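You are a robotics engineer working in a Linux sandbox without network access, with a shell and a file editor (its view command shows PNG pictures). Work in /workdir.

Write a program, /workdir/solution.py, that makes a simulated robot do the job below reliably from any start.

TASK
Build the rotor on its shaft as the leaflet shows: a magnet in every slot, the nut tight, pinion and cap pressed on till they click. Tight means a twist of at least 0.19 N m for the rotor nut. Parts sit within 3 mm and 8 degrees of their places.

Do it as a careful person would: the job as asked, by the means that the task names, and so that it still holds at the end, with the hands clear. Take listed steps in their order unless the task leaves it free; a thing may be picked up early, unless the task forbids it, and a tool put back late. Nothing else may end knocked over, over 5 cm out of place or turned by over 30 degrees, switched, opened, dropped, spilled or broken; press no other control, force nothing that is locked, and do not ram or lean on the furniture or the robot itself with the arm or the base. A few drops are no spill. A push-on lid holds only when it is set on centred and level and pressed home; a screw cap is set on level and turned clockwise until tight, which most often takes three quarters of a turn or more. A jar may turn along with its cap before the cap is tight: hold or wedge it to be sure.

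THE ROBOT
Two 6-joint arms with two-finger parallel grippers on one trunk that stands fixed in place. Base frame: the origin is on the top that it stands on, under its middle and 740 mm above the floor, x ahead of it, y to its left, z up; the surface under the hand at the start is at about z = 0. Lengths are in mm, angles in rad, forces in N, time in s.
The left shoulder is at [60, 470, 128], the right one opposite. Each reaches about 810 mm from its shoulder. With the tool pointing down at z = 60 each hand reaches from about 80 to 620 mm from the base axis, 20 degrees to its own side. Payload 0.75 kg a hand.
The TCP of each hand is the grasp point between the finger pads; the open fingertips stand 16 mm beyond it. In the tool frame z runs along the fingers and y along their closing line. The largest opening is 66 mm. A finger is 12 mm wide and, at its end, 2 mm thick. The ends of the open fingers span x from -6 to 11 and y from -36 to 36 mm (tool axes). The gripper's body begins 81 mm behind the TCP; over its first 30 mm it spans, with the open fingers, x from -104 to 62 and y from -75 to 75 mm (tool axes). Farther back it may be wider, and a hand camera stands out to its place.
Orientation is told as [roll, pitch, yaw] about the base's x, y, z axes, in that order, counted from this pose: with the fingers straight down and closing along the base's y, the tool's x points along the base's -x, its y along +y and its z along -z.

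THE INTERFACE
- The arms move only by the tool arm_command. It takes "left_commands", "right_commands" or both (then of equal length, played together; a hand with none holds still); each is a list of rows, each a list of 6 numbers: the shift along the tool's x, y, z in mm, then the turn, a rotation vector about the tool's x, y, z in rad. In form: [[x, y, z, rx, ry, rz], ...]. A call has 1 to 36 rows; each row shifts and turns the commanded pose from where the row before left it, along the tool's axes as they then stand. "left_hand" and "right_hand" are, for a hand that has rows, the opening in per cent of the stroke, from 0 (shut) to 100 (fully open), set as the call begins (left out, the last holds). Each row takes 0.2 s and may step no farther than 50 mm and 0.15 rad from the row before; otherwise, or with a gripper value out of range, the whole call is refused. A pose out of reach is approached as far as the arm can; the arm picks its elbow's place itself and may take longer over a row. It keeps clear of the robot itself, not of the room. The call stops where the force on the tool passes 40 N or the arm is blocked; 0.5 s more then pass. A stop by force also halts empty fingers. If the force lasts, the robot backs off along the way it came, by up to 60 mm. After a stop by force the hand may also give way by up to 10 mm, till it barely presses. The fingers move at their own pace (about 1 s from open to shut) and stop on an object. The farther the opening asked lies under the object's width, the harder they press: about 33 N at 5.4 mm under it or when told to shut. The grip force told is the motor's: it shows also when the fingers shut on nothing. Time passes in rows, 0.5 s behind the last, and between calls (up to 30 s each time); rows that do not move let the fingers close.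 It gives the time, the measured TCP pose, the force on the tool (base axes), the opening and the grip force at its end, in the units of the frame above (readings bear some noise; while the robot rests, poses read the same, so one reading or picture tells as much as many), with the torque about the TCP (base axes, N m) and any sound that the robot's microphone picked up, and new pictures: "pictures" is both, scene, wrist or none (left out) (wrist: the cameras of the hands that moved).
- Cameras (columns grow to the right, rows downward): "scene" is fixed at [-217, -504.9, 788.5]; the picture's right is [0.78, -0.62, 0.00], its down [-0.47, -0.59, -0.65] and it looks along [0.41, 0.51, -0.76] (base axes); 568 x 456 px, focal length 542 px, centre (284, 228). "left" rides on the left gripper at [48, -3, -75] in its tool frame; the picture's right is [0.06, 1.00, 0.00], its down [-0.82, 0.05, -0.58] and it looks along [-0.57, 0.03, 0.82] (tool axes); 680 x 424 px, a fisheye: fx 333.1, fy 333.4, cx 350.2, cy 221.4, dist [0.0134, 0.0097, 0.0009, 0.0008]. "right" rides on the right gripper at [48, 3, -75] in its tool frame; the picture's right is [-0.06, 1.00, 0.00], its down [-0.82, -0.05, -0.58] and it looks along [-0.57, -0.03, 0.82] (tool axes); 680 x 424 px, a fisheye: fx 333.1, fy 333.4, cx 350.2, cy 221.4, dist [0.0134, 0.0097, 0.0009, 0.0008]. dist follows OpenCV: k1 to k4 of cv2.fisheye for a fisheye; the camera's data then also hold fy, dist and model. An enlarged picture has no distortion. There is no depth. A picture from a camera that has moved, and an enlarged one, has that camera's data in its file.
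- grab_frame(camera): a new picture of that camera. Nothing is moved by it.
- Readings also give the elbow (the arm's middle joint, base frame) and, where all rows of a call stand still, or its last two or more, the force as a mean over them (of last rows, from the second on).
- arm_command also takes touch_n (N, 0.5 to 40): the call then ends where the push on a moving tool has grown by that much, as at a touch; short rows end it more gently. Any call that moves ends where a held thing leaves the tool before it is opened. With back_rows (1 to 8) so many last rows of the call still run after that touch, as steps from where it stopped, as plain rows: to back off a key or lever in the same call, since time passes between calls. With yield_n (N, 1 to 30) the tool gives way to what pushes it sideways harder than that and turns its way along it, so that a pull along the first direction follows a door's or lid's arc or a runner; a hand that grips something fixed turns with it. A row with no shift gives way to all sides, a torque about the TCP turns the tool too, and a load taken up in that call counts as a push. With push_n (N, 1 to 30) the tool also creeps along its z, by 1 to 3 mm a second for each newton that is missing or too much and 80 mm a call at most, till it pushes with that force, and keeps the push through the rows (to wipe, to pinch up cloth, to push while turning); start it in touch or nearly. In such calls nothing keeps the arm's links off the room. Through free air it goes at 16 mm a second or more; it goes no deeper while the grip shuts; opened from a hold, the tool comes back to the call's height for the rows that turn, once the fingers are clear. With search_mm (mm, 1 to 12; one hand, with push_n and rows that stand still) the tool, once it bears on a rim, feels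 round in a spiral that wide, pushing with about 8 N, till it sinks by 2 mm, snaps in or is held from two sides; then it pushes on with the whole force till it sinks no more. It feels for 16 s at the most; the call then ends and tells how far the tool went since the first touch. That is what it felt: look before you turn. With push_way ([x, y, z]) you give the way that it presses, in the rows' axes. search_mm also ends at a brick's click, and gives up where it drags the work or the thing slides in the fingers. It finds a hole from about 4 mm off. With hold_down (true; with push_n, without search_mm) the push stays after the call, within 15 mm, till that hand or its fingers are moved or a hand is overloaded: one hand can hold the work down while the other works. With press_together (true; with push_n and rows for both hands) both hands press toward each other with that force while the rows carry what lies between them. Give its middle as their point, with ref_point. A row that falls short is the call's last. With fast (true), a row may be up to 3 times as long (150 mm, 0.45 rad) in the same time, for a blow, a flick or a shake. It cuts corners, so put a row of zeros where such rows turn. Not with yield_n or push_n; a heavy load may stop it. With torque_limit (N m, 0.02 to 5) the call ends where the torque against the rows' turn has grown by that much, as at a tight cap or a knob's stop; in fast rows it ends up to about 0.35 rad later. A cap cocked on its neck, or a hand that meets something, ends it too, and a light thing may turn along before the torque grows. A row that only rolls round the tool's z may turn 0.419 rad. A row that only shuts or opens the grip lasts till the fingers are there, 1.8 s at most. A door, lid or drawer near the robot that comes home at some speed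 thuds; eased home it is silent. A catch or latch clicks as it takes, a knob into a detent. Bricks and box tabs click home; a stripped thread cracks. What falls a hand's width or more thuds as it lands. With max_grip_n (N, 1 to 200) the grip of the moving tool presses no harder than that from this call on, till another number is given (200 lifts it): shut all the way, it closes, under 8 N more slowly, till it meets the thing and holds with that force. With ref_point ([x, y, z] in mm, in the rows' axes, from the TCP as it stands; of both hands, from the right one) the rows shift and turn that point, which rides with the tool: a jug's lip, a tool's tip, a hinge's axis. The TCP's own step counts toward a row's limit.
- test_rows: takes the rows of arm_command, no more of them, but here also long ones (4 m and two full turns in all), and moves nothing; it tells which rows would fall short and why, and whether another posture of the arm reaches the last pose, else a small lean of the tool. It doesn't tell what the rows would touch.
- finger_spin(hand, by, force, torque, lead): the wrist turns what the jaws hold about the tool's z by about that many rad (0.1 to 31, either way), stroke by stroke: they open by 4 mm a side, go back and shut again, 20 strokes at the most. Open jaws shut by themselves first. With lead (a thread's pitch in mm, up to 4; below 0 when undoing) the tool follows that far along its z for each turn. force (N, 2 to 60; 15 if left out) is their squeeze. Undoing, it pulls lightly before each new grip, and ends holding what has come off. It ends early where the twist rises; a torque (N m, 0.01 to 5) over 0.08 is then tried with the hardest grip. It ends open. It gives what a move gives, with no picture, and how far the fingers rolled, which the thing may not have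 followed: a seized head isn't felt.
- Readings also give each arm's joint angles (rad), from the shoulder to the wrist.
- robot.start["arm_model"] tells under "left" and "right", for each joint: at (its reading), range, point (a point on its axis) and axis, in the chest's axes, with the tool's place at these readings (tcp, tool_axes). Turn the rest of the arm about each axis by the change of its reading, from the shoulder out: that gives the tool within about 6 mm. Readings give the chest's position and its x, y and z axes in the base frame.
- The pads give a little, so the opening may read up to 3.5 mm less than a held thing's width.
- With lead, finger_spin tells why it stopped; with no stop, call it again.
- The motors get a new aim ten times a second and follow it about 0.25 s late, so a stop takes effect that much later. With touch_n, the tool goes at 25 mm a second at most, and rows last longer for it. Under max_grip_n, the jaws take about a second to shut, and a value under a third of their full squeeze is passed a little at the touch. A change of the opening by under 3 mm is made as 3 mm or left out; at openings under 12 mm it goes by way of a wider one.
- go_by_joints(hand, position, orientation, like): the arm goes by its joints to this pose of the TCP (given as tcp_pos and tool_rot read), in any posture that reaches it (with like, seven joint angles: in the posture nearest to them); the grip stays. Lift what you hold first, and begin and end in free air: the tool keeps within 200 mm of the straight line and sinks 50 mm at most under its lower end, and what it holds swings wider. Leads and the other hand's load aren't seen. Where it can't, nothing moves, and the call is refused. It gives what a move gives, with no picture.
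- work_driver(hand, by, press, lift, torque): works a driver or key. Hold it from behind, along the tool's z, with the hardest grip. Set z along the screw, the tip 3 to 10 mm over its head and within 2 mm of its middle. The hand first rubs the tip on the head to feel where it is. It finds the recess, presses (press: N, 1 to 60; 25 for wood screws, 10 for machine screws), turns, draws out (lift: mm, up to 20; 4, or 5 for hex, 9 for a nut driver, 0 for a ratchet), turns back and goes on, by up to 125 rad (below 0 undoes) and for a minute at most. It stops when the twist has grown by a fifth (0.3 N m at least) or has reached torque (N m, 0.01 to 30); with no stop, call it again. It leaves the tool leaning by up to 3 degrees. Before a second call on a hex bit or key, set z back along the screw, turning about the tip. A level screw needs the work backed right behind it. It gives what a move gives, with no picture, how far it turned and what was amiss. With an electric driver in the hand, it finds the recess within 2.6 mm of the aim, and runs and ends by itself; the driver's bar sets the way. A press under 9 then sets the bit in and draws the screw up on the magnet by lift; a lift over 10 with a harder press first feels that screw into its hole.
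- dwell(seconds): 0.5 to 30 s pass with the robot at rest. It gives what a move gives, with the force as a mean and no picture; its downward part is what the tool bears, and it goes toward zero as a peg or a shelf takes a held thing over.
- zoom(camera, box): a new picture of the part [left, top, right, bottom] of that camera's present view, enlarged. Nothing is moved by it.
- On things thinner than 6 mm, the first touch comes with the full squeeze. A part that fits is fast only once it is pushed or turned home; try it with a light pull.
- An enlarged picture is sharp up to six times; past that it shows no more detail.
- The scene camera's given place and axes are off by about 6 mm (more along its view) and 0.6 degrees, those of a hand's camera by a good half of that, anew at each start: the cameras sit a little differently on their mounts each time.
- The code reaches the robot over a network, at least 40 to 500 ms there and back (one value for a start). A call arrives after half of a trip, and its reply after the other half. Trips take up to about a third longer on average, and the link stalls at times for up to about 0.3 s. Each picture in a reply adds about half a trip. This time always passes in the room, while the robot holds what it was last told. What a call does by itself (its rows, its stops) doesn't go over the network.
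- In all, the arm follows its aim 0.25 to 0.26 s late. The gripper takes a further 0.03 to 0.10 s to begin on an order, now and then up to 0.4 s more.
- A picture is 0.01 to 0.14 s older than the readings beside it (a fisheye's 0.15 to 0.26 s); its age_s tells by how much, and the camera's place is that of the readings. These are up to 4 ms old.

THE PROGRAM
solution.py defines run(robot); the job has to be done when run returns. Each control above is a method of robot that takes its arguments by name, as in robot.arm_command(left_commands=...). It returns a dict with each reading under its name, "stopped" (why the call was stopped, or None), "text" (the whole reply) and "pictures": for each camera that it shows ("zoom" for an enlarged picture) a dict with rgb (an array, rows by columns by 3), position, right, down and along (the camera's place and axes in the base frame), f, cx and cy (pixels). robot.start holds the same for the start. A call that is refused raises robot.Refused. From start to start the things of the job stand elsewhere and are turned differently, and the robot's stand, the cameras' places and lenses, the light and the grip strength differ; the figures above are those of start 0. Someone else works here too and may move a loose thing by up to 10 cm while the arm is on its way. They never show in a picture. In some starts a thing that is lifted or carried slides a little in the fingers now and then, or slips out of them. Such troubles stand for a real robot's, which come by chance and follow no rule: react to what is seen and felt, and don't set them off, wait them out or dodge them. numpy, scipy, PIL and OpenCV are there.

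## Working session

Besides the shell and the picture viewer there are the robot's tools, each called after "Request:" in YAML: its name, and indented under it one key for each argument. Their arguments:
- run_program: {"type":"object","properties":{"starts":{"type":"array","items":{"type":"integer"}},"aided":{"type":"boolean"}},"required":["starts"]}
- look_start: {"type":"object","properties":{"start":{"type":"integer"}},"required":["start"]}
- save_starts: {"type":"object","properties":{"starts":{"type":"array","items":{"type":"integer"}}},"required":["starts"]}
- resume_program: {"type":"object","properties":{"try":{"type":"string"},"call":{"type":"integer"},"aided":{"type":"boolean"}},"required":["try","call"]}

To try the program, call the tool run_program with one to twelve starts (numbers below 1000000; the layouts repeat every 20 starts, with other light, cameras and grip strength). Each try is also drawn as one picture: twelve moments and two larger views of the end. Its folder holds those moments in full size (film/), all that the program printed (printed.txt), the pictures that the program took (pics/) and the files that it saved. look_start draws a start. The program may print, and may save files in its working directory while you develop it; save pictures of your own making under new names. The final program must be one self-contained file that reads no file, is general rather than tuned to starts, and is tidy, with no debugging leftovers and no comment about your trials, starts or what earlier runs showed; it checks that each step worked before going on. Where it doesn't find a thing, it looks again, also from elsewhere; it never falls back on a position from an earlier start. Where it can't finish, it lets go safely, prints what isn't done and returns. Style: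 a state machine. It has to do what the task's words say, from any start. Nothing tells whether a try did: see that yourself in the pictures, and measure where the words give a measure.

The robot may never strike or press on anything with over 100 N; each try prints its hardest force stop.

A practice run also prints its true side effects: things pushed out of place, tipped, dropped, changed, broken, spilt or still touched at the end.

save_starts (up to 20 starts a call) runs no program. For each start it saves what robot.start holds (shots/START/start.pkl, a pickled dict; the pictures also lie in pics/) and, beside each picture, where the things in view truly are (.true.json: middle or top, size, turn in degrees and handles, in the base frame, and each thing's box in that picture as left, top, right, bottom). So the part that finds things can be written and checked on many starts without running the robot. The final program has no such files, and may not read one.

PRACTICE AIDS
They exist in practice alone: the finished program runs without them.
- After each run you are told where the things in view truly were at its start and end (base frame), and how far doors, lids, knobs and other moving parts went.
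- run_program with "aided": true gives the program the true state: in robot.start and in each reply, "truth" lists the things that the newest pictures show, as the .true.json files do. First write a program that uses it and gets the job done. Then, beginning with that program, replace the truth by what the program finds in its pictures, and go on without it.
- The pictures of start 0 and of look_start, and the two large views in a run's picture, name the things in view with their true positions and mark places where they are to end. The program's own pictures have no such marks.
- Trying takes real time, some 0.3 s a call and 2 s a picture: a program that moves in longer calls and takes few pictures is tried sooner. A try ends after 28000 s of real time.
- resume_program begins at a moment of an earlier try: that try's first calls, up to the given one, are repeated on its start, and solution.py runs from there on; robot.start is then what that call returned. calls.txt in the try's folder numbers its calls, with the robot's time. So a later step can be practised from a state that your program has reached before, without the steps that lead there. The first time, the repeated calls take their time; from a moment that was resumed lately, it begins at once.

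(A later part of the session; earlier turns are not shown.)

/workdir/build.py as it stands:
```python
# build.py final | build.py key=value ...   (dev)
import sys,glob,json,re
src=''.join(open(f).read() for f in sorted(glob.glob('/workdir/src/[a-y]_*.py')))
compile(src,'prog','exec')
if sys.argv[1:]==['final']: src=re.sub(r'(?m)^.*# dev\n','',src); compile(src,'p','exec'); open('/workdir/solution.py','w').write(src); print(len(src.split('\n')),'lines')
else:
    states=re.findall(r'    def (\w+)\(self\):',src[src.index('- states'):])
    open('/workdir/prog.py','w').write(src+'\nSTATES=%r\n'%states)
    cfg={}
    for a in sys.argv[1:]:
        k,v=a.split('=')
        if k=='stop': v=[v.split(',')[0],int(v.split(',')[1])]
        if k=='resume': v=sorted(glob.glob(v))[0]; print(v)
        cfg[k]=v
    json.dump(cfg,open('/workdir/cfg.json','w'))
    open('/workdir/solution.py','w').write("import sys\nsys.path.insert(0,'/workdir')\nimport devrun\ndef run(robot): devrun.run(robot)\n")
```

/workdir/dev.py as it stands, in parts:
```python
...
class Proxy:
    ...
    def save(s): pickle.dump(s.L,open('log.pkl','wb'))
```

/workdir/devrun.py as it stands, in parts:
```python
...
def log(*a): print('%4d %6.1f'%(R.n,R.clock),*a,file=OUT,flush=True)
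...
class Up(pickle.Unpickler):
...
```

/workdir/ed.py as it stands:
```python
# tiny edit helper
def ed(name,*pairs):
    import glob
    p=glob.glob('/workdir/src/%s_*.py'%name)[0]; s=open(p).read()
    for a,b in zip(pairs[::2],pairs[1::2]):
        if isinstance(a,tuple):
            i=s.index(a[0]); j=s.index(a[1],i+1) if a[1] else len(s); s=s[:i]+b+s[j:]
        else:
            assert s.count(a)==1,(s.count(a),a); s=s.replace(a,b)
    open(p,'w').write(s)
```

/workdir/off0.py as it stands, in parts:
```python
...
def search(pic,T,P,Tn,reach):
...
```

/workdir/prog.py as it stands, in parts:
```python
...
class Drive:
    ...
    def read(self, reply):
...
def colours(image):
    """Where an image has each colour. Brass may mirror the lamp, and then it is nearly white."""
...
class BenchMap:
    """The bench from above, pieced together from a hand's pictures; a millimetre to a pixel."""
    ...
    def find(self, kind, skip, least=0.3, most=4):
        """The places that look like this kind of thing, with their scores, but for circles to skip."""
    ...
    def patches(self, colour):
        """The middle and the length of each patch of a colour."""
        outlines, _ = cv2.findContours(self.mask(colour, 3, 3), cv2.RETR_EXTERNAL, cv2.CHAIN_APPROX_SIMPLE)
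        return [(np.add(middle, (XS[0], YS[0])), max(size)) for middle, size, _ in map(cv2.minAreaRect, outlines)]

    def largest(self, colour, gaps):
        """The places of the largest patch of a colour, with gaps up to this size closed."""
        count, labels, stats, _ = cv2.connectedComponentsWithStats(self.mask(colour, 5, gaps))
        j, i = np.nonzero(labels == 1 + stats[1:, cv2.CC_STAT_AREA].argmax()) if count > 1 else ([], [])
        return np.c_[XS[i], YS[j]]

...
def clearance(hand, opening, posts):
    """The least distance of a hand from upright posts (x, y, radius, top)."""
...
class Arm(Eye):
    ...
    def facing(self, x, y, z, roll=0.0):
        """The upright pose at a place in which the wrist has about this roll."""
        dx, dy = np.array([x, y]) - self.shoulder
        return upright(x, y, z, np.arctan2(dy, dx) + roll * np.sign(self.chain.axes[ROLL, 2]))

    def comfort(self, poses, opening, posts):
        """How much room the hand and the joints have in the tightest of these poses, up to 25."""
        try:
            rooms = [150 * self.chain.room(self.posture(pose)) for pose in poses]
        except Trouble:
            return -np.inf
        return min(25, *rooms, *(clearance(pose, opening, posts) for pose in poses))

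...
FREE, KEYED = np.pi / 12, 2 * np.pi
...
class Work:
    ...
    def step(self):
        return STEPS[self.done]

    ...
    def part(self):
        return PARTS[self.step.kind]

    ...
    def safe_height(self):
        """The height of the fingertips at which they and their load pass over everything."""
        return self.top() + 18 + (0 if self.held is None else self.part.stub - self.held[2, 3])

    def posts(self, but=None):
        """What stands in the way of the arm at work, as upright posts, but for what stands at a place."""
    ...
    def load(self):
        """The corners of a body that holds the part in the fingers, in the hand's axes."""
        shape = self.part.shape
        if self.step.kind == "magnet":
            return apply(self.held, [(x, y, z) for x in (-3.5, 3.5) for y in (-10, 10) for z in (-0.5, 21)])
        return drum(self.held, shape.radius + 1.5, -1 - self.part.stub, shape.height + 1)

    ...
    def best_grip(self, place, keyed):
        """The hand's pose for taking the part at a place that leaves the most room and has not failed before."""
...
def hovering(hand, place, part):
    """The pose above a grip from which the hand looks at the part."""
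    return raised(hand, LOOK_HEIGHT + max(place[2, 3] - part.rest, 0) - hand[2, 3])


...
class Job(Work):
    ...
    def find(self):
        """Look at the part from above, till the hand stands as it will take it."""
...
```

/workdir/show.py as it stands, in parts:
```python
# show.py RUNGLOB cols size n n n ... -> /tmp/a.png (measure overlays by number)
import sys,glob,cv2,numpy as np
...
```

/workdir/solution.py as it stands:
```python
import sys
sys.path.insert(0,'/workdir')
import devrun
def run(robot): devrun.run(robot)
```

```bash
cd /workdir && cat > /tmp/t.py <<'E'
from rec import *
def col2(image):
    r, g, b = image.transpose(2, 0, 1) + 1
    green = (g > 1.3 * r) & (g > 1.1 * b)
    red = (r > 1.17 * g) & (r - g > 1.3 * (g - b))
    warm = (r > 0.85 * g) & (b < 0.8 * r) & ~red
    blue = (b > 1.1 * g) & (b > 1.5 * r)
    grey, pale = ~(green | red | warm | blue), ~green & (b > 90) & (g > 110)
    return {"green": green, "red": red, "reddish": red, "warm": warm, "cool": ~warm,
            "brassy": warm | ~(green | red) & (r > 150), "blue": blue, "grey": grey, "pale": pale,
            "steely": grey & pale, "dim": r < 170, "dull": r < 110}
res={}
sizes=[]
for d in sorted(glob.glob('runs/0[34][489]_start*')):
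    fs=sorted(glob.glob(d+'/m/map*.jpg'))
    if len(fs)<4: continue
    for f,side,kinds in ((fs[1],-1,('block','cap','fixture')),(fs[3],1,('ring','core','nut','bearing','fixture'))):
        im=cv2.imread(f)[...,::-1].astype(np.float32)
        B=BenchMap.__new__(BenchMap); B.image=im; B.seen=im.sum(2)>12
        for name,c in (('old',colours),('new',col2)):
            B.colours=c(im)
            for k in kinds:
                if k=='fixture': continue
                s=[x[1] for x in B.find(k,[((60,470*side),120),((-60,470*side),130),((0,0),60),((200,-600*side),540)],0.0,3)]+[0,0,0]
                n=2 if k in('ring','core') else 1
                res.setdefault((k,name),[]).append((s[n-1],s[n]))
        if side<0:
            p=B.largest('red',15); sizes.append(sorted(cv2.minAreaRect(p.astype(np.float32))[1]))
for k,v in sorted(res.items()):
    v=np.array(v); print(k,'true',np.sort(v[:,0])[:5],'false',np.sort(v[:,1])[-3:])
sizes=np.array(sizes); print(np.sort(sizes[:,0])[[0,1,2,20,-3,-2,-1]],np.sort(sizes[:,1])[[0,1,2,20,-3,-2,-1]])
E
python3 - < /tmp/t.py; for r in 89 92 95; do grep -B1 "held thing left\|is not in the fingers" runs/044_start$r/out.txt | cut -c1-130; done
```

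```text
('bearing', 'new') true [0.68 0.75 0.75 0.78 0.78] false [0.52 0.53 0.53]
('bearing', 'old') true [0.64 0.71 0.73 0.74 0.76] false [0.51 0.51 0.52]
('block', 'new') true [0.64 0.72 0.78 0.81 0.84] false [0.68 0.77 0.87]
('block', 'old') true [0.64 0.72 0.78 0.81 0.84] false [0.68 0.77 0.87]
('cap', 'new') true [0.56 0.77 0.83 0.91 0.99] false [0.59 0.6  0.61]
('cap', 'old') true [0.58 0.77 0.83 0.91 0.99] false [0.59 0.6  0.61]
('core', 'new') true [0.81 0.81 0.82 0.84 0.85] false [0.48 0.49 0.49]
('core', 'old') true [0.81 0.81 0.82 0.84 0.85] false [0.48 0.49 0.49]
('nut', 'new') true [0.76 0.76 0.8  0.81 0.86] false [0.48 0.5  0.51]
('nut', 'old') true [0.76 0.76 0.8  0.81 0.86] false [0.48 0.5  0.51]
('ring', 'new') true [0.88 0.89 0.89 0.91 0.92] false [0.42 0.42 0.43]
('ring', 'old') true [0.88 0.89 0.89 0.91 0.92] false [0.42 0.42 0.43]
[115.84 115.93 116.25 118.05 123.84 124.09 124.3 ] [224.   224.33 225.01 226.94 230.36 235.56 236.6 ]
  69  159.4 CARRY 1 core
  70  162.1   TEXT arm_command stopped in row 5 (left hand): the held thing left the tool; the commanded pose is now the measured 
 278  615.1   see 089 r fixture r28 q0.95 v0.44 s0 hand[-0.   0.1  0.1  0.7 -0.4 -0. ] own[-0.  -0.  -0.   0.2 -0.1 -0.1]
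 279  617.6   TEXT arm_command stopped in row 5 (right hand): the held thing left the tool; the commanded pose is now the measured
 279  617.6 TROUBLE the magnet is not in the fingers
 284  632.2 CARRY 5 magnet
 285  637.6   TEXT arm_command stopped in row 19 (right hand): the held thing left the tool; the commanded pose is now the measure
--
 766 1720.0 PICK 15 ring
 772 1733.7   TEXT arm_command stopped in row 9 (left hand): the held thing left the tool; the commanded pose is now the measured 
```

```bash
cd /workdir && python3 - <<'E'
from ed import ed
ed('f','    red = r > 1.6 * g\n','    red = (r > 1.17 * g) & (r - g > 1.3 * (g - b))\n',
 ('''    return {"green": green,''','''

class BenchMap'''),'''    return {"green": green, "red": red, "warm": warm, "cool": ~warm, "brassy": warm | ~(green | red) & (r > 150),
            "blue": blue, "grey": grey, "pale": pale, "steely": grey & pale, "dim": r < 170, "dull": r < 110}
''','("reddish", 8.5','("red", 8.5',
'"""Where an image has each colour. Brass may mirror the lamp, and then it is nearly white."""','"""Where an image has each colour. The lamp\'s glare makes the red tray pink, and brass nearly white."""')
E
python3 build.py; cat > /tmp/t.py <<'E'
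from rec import *
ims=[]
for s,idx in ((85,(-8,-7)),(90,(-8,-7)),(91,(-8,-7))):
  fs=sorted(glob.glob('runs/044_start%d/m/map*.jpg'%s))
  for i in idx:
    im=cv2.imread(fs[i])[...,::-1].astype(np.float32)
    b=BenchMap.__new__(BenchMap); b.image=im; b.seen=im.sum(2)>12; b.colours=colours(im)
    o=im.astype(np.uint8).copy()
    for p,l in b.patches('steely'):
        if 14<l<34:
            c=(int(p[0]+60),int(p[1]+430)); cv2.circle(o,c,18,(255,0,255),1)
    cv2.putText(o,fs[i][14:16]+fs[i][-8:-4],(5,110),0,0.8,(255,255,0),2)
    ims.append(o[80:560])
save(ims[::2]+ims[1::2],'/tmp/a.png',3)
E
python3 - < /tmp/t.py
```

```text
(no output)
```

View /tmp/a.png

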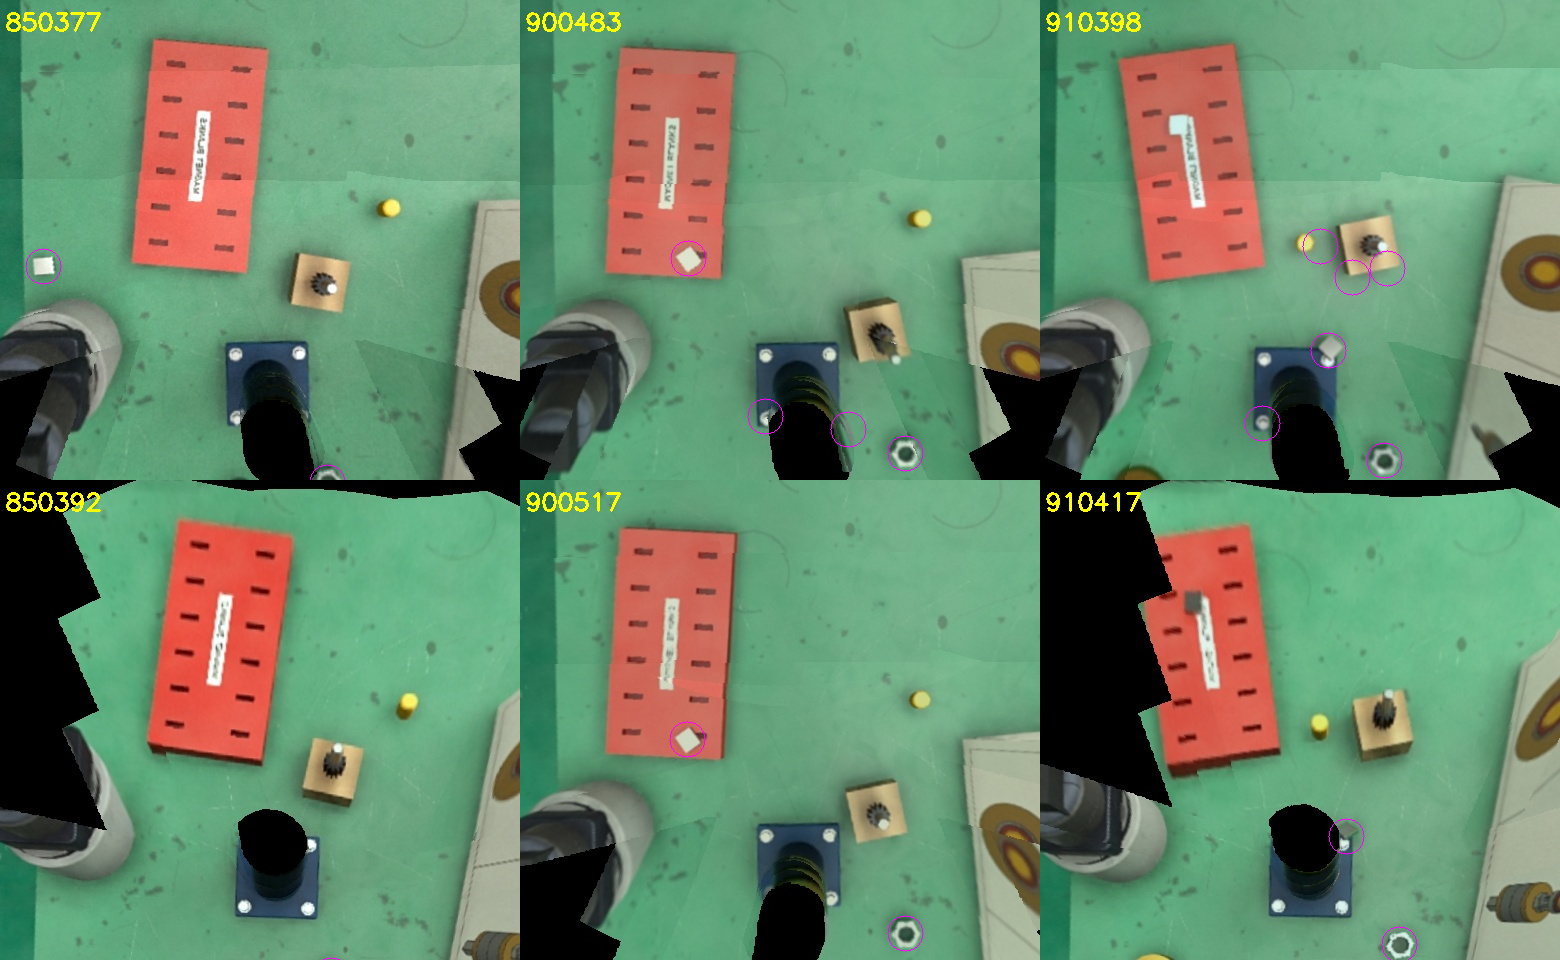

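```bash
cd /workdir && cat > /tmp/t.py <<'E'
from rec import *
import devrun
for f in sorted(glob.glob('runs/044_start90/ck/*fetch*')):
    j=devrun.Up(open(f,'rb')).load()[1]; arm=j.arm; place=j.spot.place
    views = [arm.facing(*place[:2, 3], j.safe_height(), roll) for roll in (0, 1.5, -1.5, 2.7)]
    print(f[-18:],arm.side,place[:2,3],round(j.spot.score,2),len(j.duds),j.tries['survey'],np.round([arm.comfort([v],66,j.posts()) for v in views]))
E
python3 - < /tmp/t.py; grep -A3 "FETCH" runs/044_start90/out.txt | grep " see " | cut -c1-70 | head -30
```

```text
/0366_fetch_13.pkl right [ 87.5 -56.5] 0.39 1 1 [ -6.  -2. -16.  -2.]
/0367_fetch_13.pkl left [281.8  232.94] 0.34 3 1 [25 25 25 25]
/0369_fetch_13.pkl left [299.  112.5] 0.32 5 1 [25 25 25 25]
/0379_fetch_13.pkl left [292.76 216.56] 0.35 7 2 [25 25 25 25]
/0382_fetch_13.pkl right [107.59 -91.78] 0.39 9 2 [-2. -2. -2. -2.]
/0391_fetch_13.pkl left [298.5 107. ] 0.33 11 3 [25 25 25 25]
/0426_fetch_13.pkl right [ 88.5 -55.5] 0.39 37 4 [ -6.  15. -17.  11.]
/0550_fetch_14.pkl left [158.39   8.87] 0.36 48 3 [18. 19. 15. 18.]
/0552_fetch_14.pkl left [296.07 215.71] 0.34 50 3 [25 25 25 25]
/0554_fetch_14.pkl left [298. 107.] 0.34 52 3 [25 25 25 25]
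/0597_fetch_14.pkl right [249.5   4. ] 0.35 78 5 [18. 21. 25. 18.]
/0616_fetch_14.pkl left [297.5 106.5] 0.33 80 7 [25 25 25 25]
 369  779.4   see 133 l bench r13 q0.39 v1.00 s1 FAIL
 369  779.4   see 134 l bench r10 q0.36 v1.00 s1 FAIL
 371  783.0   see 135 l bench r13 q0.39 v1.00 s0 FAIL
 371  783.0   see 136 l bench r10 q0.36 v1.00 s3 FAIL
 381  800.6   see 137 l bench r13 q0.43 v1.00 s1 FAIL
 381  800.6   see 138 l bench r10 q0.38 v1.00 s1 FAIL
 393  823.6   see 139 l bench r13 q0.40 v1.00 s0 FAIL
 393  823.6   see 140 l bench r10 q0.39 v1.00 s1 FAIL
 429  908.0   see 153 r bench r13 q0.92 v1.00 s2 hand[-0.6  0.2  2.4  
 432  918.7   see 154 r bench r13 q0.93 v1.00 s1 hand[ 0.4  0.8 -1.3 -
 552 1209.3   see 190 l bench r13 q0.45 v1.00 s1 FAIL
 552 1209.3   see 191 l bench r10 q0.50 v1.00 s0 FAIL
 554 1214.8   see 192 l bench r13 q0.38 v1.00 s1 FAIL
 554 1214.8   see 193 l bench r10 q0.42 v1.00 s1 FAIL
 556 1221.1   see 194 l bench r13 q0.38 v1.00 s1 FAIL
 556 1221.1   see 195 l bench r10 q0.39 v1.00 s1 FAIL
 599 1315.1   see 208 r bench r13 q0.46 v1.00 s1 FAIL
 599 1315.1   see 209 r bench r10 q0.44 v1.00 s0 FAIL
 618 1355.7   see 210 l bench r13 q0.41 v1.00 s0 FAIL
 618 1355.7   see 211 l bench r10 q0.40 v1.00 s1 FAIL
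```

```bash
cd /workdir && grep -h "TEXT" runs/044_start87/out.txt | tail -3 | cut -c1-260; grep -h "TEXT" runs/044_start83/out.txt | tail -4 | cut -c1-260; cat > /tmp/t.py <<'E'
from rec import *
import devrun
for pat in ('runs/044_start87/ck/0454*fetch*','runs/044_start83/ck/09*find*','runs/044_start95/ck/09[6-9]*find*'):
  for f in sorted(glob.glob(pat)):
    j=devrun.Up(open(f,'rb')).load()[1]; print(f[10:],j.arm.side,j.spot.place[:3,3],round(j.spot.score,2))
L=pickle.load(open('runs/044_start87/log.pkl','rb'))
for n,name,k,r in L:
    if n in (453,454,455,456,457) and 'right_tcp_pos' in r: print(n,name,r['right_tcp_pos'],r['right_tool_rot'],r['left_tcp_pos'],r['right_wrist_force'],np.round(r['right_joint angles'],2))
E
python3 - < /tmp/t.py
```

```text
 161  353.8   TEXT arm_command None heard: thud
 455  979.2   TEXT arm_command stopped in row 11 (right hand): the force on the tool passed its limit at 40 N (the readings are from after the stop); the commanded pose is now the measured one stopped in row 11 (right hand): the force on the tool passed its li
 879 1970.0   TEXT arm_command None heard: thud
 920 2048.4   TEXT arm_command None right hand out of reach, approached as far as the arm can: row 9 (row 9: the arm would meet the robot's body; short by 21.0 mm and 0.035 rad)
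 939 2080.6   TEXT arm_command None right hand out of reach, approached as far as the arm can: row 11 (row 11: the arm would meet the robot's body; short by 8.0 mm and 0.017 rad)
 994 2198.8   TEXT arm_command None right hand out of reach, approached as far as the arm can: row 20 (row 20: the arm would meet the robot's body; short by 15.0 mm and 0.017 rad)
tart87/ck/0454_fetch_13.pkl right [ 451.59 -209.43    8.  ] 0.35
tart83/ck/0907_find_16.pkl right [-28. 100.   0.] 0.36
tart83/ck/0918_find_16.pkl right [ 2. 60.  0.] 0.31
tart83/ck/0929_find_16.pkl right [-42. 107.   0.] 0.46
tart83/ck/0938_find_16.pkl right [ 1. 67.  0.] 0.37
tart83/ck/0949_find_16.pkl left [ -39. -105.    0.] 0.45
tart83/ck/0960_find_16.pkl left [236.  73.   0.] 0.33
tart83/ck/0990_find_16.pkl left [232.11  70.37   0.  ] 0.33
tart83/ck/0993_find_16.pkl right [ 2. 64.  0.] 0.38
tart95/ck/0971_find_19.pkl right [ 122. -308.    0.] 0.59
tart95/ck/0973_find_19.pkl right [269. -87.   0.] 0.58
tart95/ck/0975_find_19.pkl right [ 226. -302.    0.] 0.57
tart95/ck/0977_find_19.pkl right [333.  32.   0.] 0.67
tart95/ck/0986_find_19.pkl right [311. -94.   0.] 0.58
tart95/ck/0989_find_19.pkl left [259. -50.   0.] 0.59
454 arm_command [240.4, -381.4, 279.9] [-0.056, 0.012, 1.526] [228.7, 374.4, 283.7] [0.4, -0.3, -0.1] [ 0.5  -0.53  0.    1.89 -0.04  1.74 -1.04]
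455 arm_command [363.2, -286.9, 209.9] [-0.051, 0.024, 1.812] [228.7, 374.4, 283.7] [10.0, 6.6, 3.1] [ 0.56 -0.04  0.    1.68 -0.04  1.46 -1.24]
456 go_by_joints [363.2, -287.4, 209.8] [-0.05, 0.026, 1.81] [228.7, 374.4, 283.8] [4.2, 1.7, 2.0] [ 0.56 -0.04  0.    1.68 -0.04  1.46 -1.24]
457 arm_command [240.8, -381.7, 278.5] [-0.053, 0.012, 1.527] [228.7, 374.4, 283.8] [1.3, -0.4, 1.0] [ 0.49 -0.53  0.    1.9  -0.04  1.74 -1.04]
```

```bash
cd /workdir && python3 - <<'E'
import cv2,glob,re
from off0 import save
def ov(s,n): return cv2.resize(cv2.imread(glob.glob('runs/044_start%d/m/*_%03d.jpg'%(s,n))[0])[...,::-1],(390,390),interpolation=cv2.INTER_AREA)
def last(s,state,pat):
    ls=open('runs/044_start%d/out.txt'%s).read().split('\n'); return [int(l.split()[3]) for l in ls if ' see ' in l and re.search(pat,l)]
ims=[ov(88,last(88,0,'fixture r28')[-1]),ov(89,last(89,0,'fixture r28')[-1]),ov(87,162),ov(87,170),ov(87,142),ov(83,267),ov(84,282),ov(91,last(91,0,'r bench r13')[0])]
save(ims,'/tmp/a.png',4)
E
```

```text
(no output)
```

View /tmp/a.png

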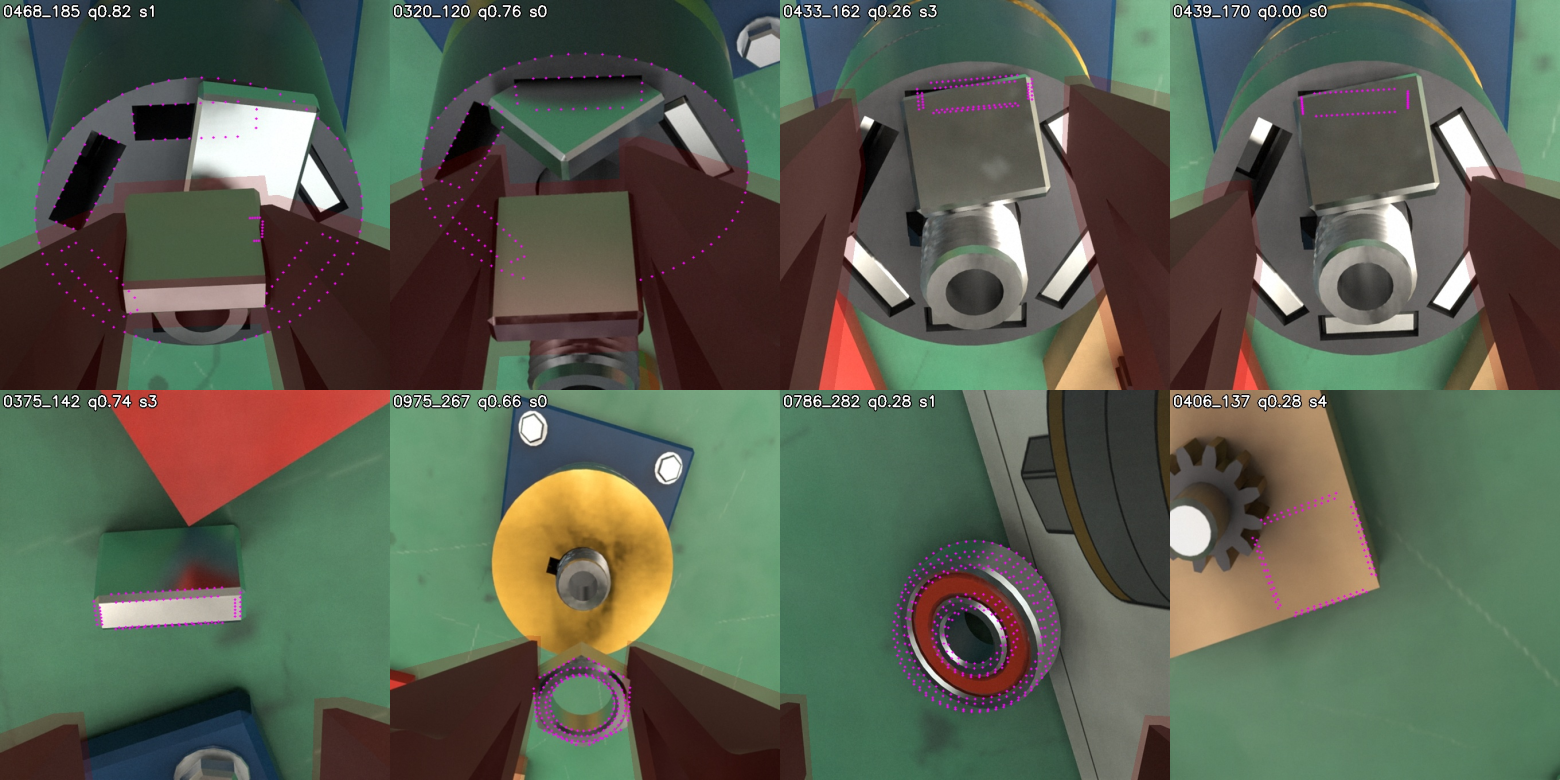

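```bash
cd /workdir && cat > /tmp/t.py <<'E'
from rec import *
import devrun
res={}
for f in sorted(glob.glob('runs/0[34][489]_start*/ck/*_pick_*')):
    if '034_' in f: continue
    j=devrun.Up(open(f,'rb')).load()[1]; arm=j.arm; part=j.part
    j.mishaps=[]
    try: h=j.best_grip(j.place,part.fits==KEYED)
    except Trouble: print('none',f); continue
    posts=j.posts(j.place[:2,3]); poses=[h,hovering(h,j.place,part)]
    c=min(clearance(p,part.opening,posts) for p in poses)
    res.setdefault(j.step.kind,[]).append((round(float(c),1),f[5:8]+'_'+f[14:16]+'_'+f[21:25]))
for k,v in res.items(): print(k,len(v),sorted(v)[:5])
E
python3 - < /tmp/t.py
```

```text
ring 70 [(11.0, '039_93_402_'), (19.3, '044_85_043_'), (19.4, '038_73_355_'), (19.5, '038_65_043_'), (20.0, '038_68_359_')]
core 75 [(12.9, '044_86_237_'), (14.4, '038_66_065_'), (15.3, '039_77_068_'), (15.7, '039_78_197_'), (17.8, '044_83_064_')]
magnet 437 [(-13.6, '044_88_180_'), (-8.0, '038_65_095_'), (-8.0, '038_65_122_'), (-8.0, '038_65_141_'), (-8.0, '038_65_157_')]
nut 32 [(-13.3, '044_83_962_'), (-8.0, '044_86_490_'), (-7.9, '038_67_401_'), (-7.9, '044_95_812_'), (-6.6, '039_71_363_')]
pinion 28 [(-8.0, '038_62_454_'), (-8.0, '038_64_470_'), (-8.0, '038_68_456_'), (-8.0, '039_75_441_'), (-8.0, '039_78_442_')]
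bearing 30 [(0.1, '039_71_489_'), (24.2, '038_69_567_'), (25.2, '038_64_514_'), (25.5, '038_61_511_'), (25.5, '039_80_538_')]
cap 28 [(-8.0, '038_64_555_'), (-8.0, '038_73_550_'), (-8.0, '039_93_587_'), (0.0, '039_74_548_'), (2.6, '039_75_513_')]
```

```bash
cd /workdir && cat > /tmp/t.py <<'E'
from rec import *
import devrun
ims=[]
for r,side,mi in (('038_start65','right',1),('038_start62','right',1),('038_start64','right',1),('039_start93','right',1),('038_start67','left',3),('039_start71','left',3),('044_start95','right',1),('044_start87','right',1)):
    j=devrun.Up(open(sorted(glob.glob('runs/%s/ck/*_pick_0*'%r))[0],'rb')).load()[1]
    im=cv2.imread(sorted(glob.glob('runs/%s/m/map*'%r))[mi])[...,::-1].copy()
    c=colours(im.astype(np.float32))['pale']; im[c]=(im[c]*0.6+[0,0,100]).astype(np.uint8)
    for x,y,_,top in j.leaflet[side]:
        if top==30: cv2.circle(im,(int(x+60),int(y+430)),4,(255,0,255),-1)
    ims.append(cv2.resize(im[60:800],(370,526),interpolation=cv2.INTER_AREA))
save(ims,'/tmp/a.png',4)
E
python3 - < /tmp/t.py; grep -h -o '"leaflet[^}]*}' shots/[0-3]/pics/000_scene.true.json start0/pics/*.true.json 2>/dev/null | head -3 | cut -c1-300
```

```text
(no output)
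```

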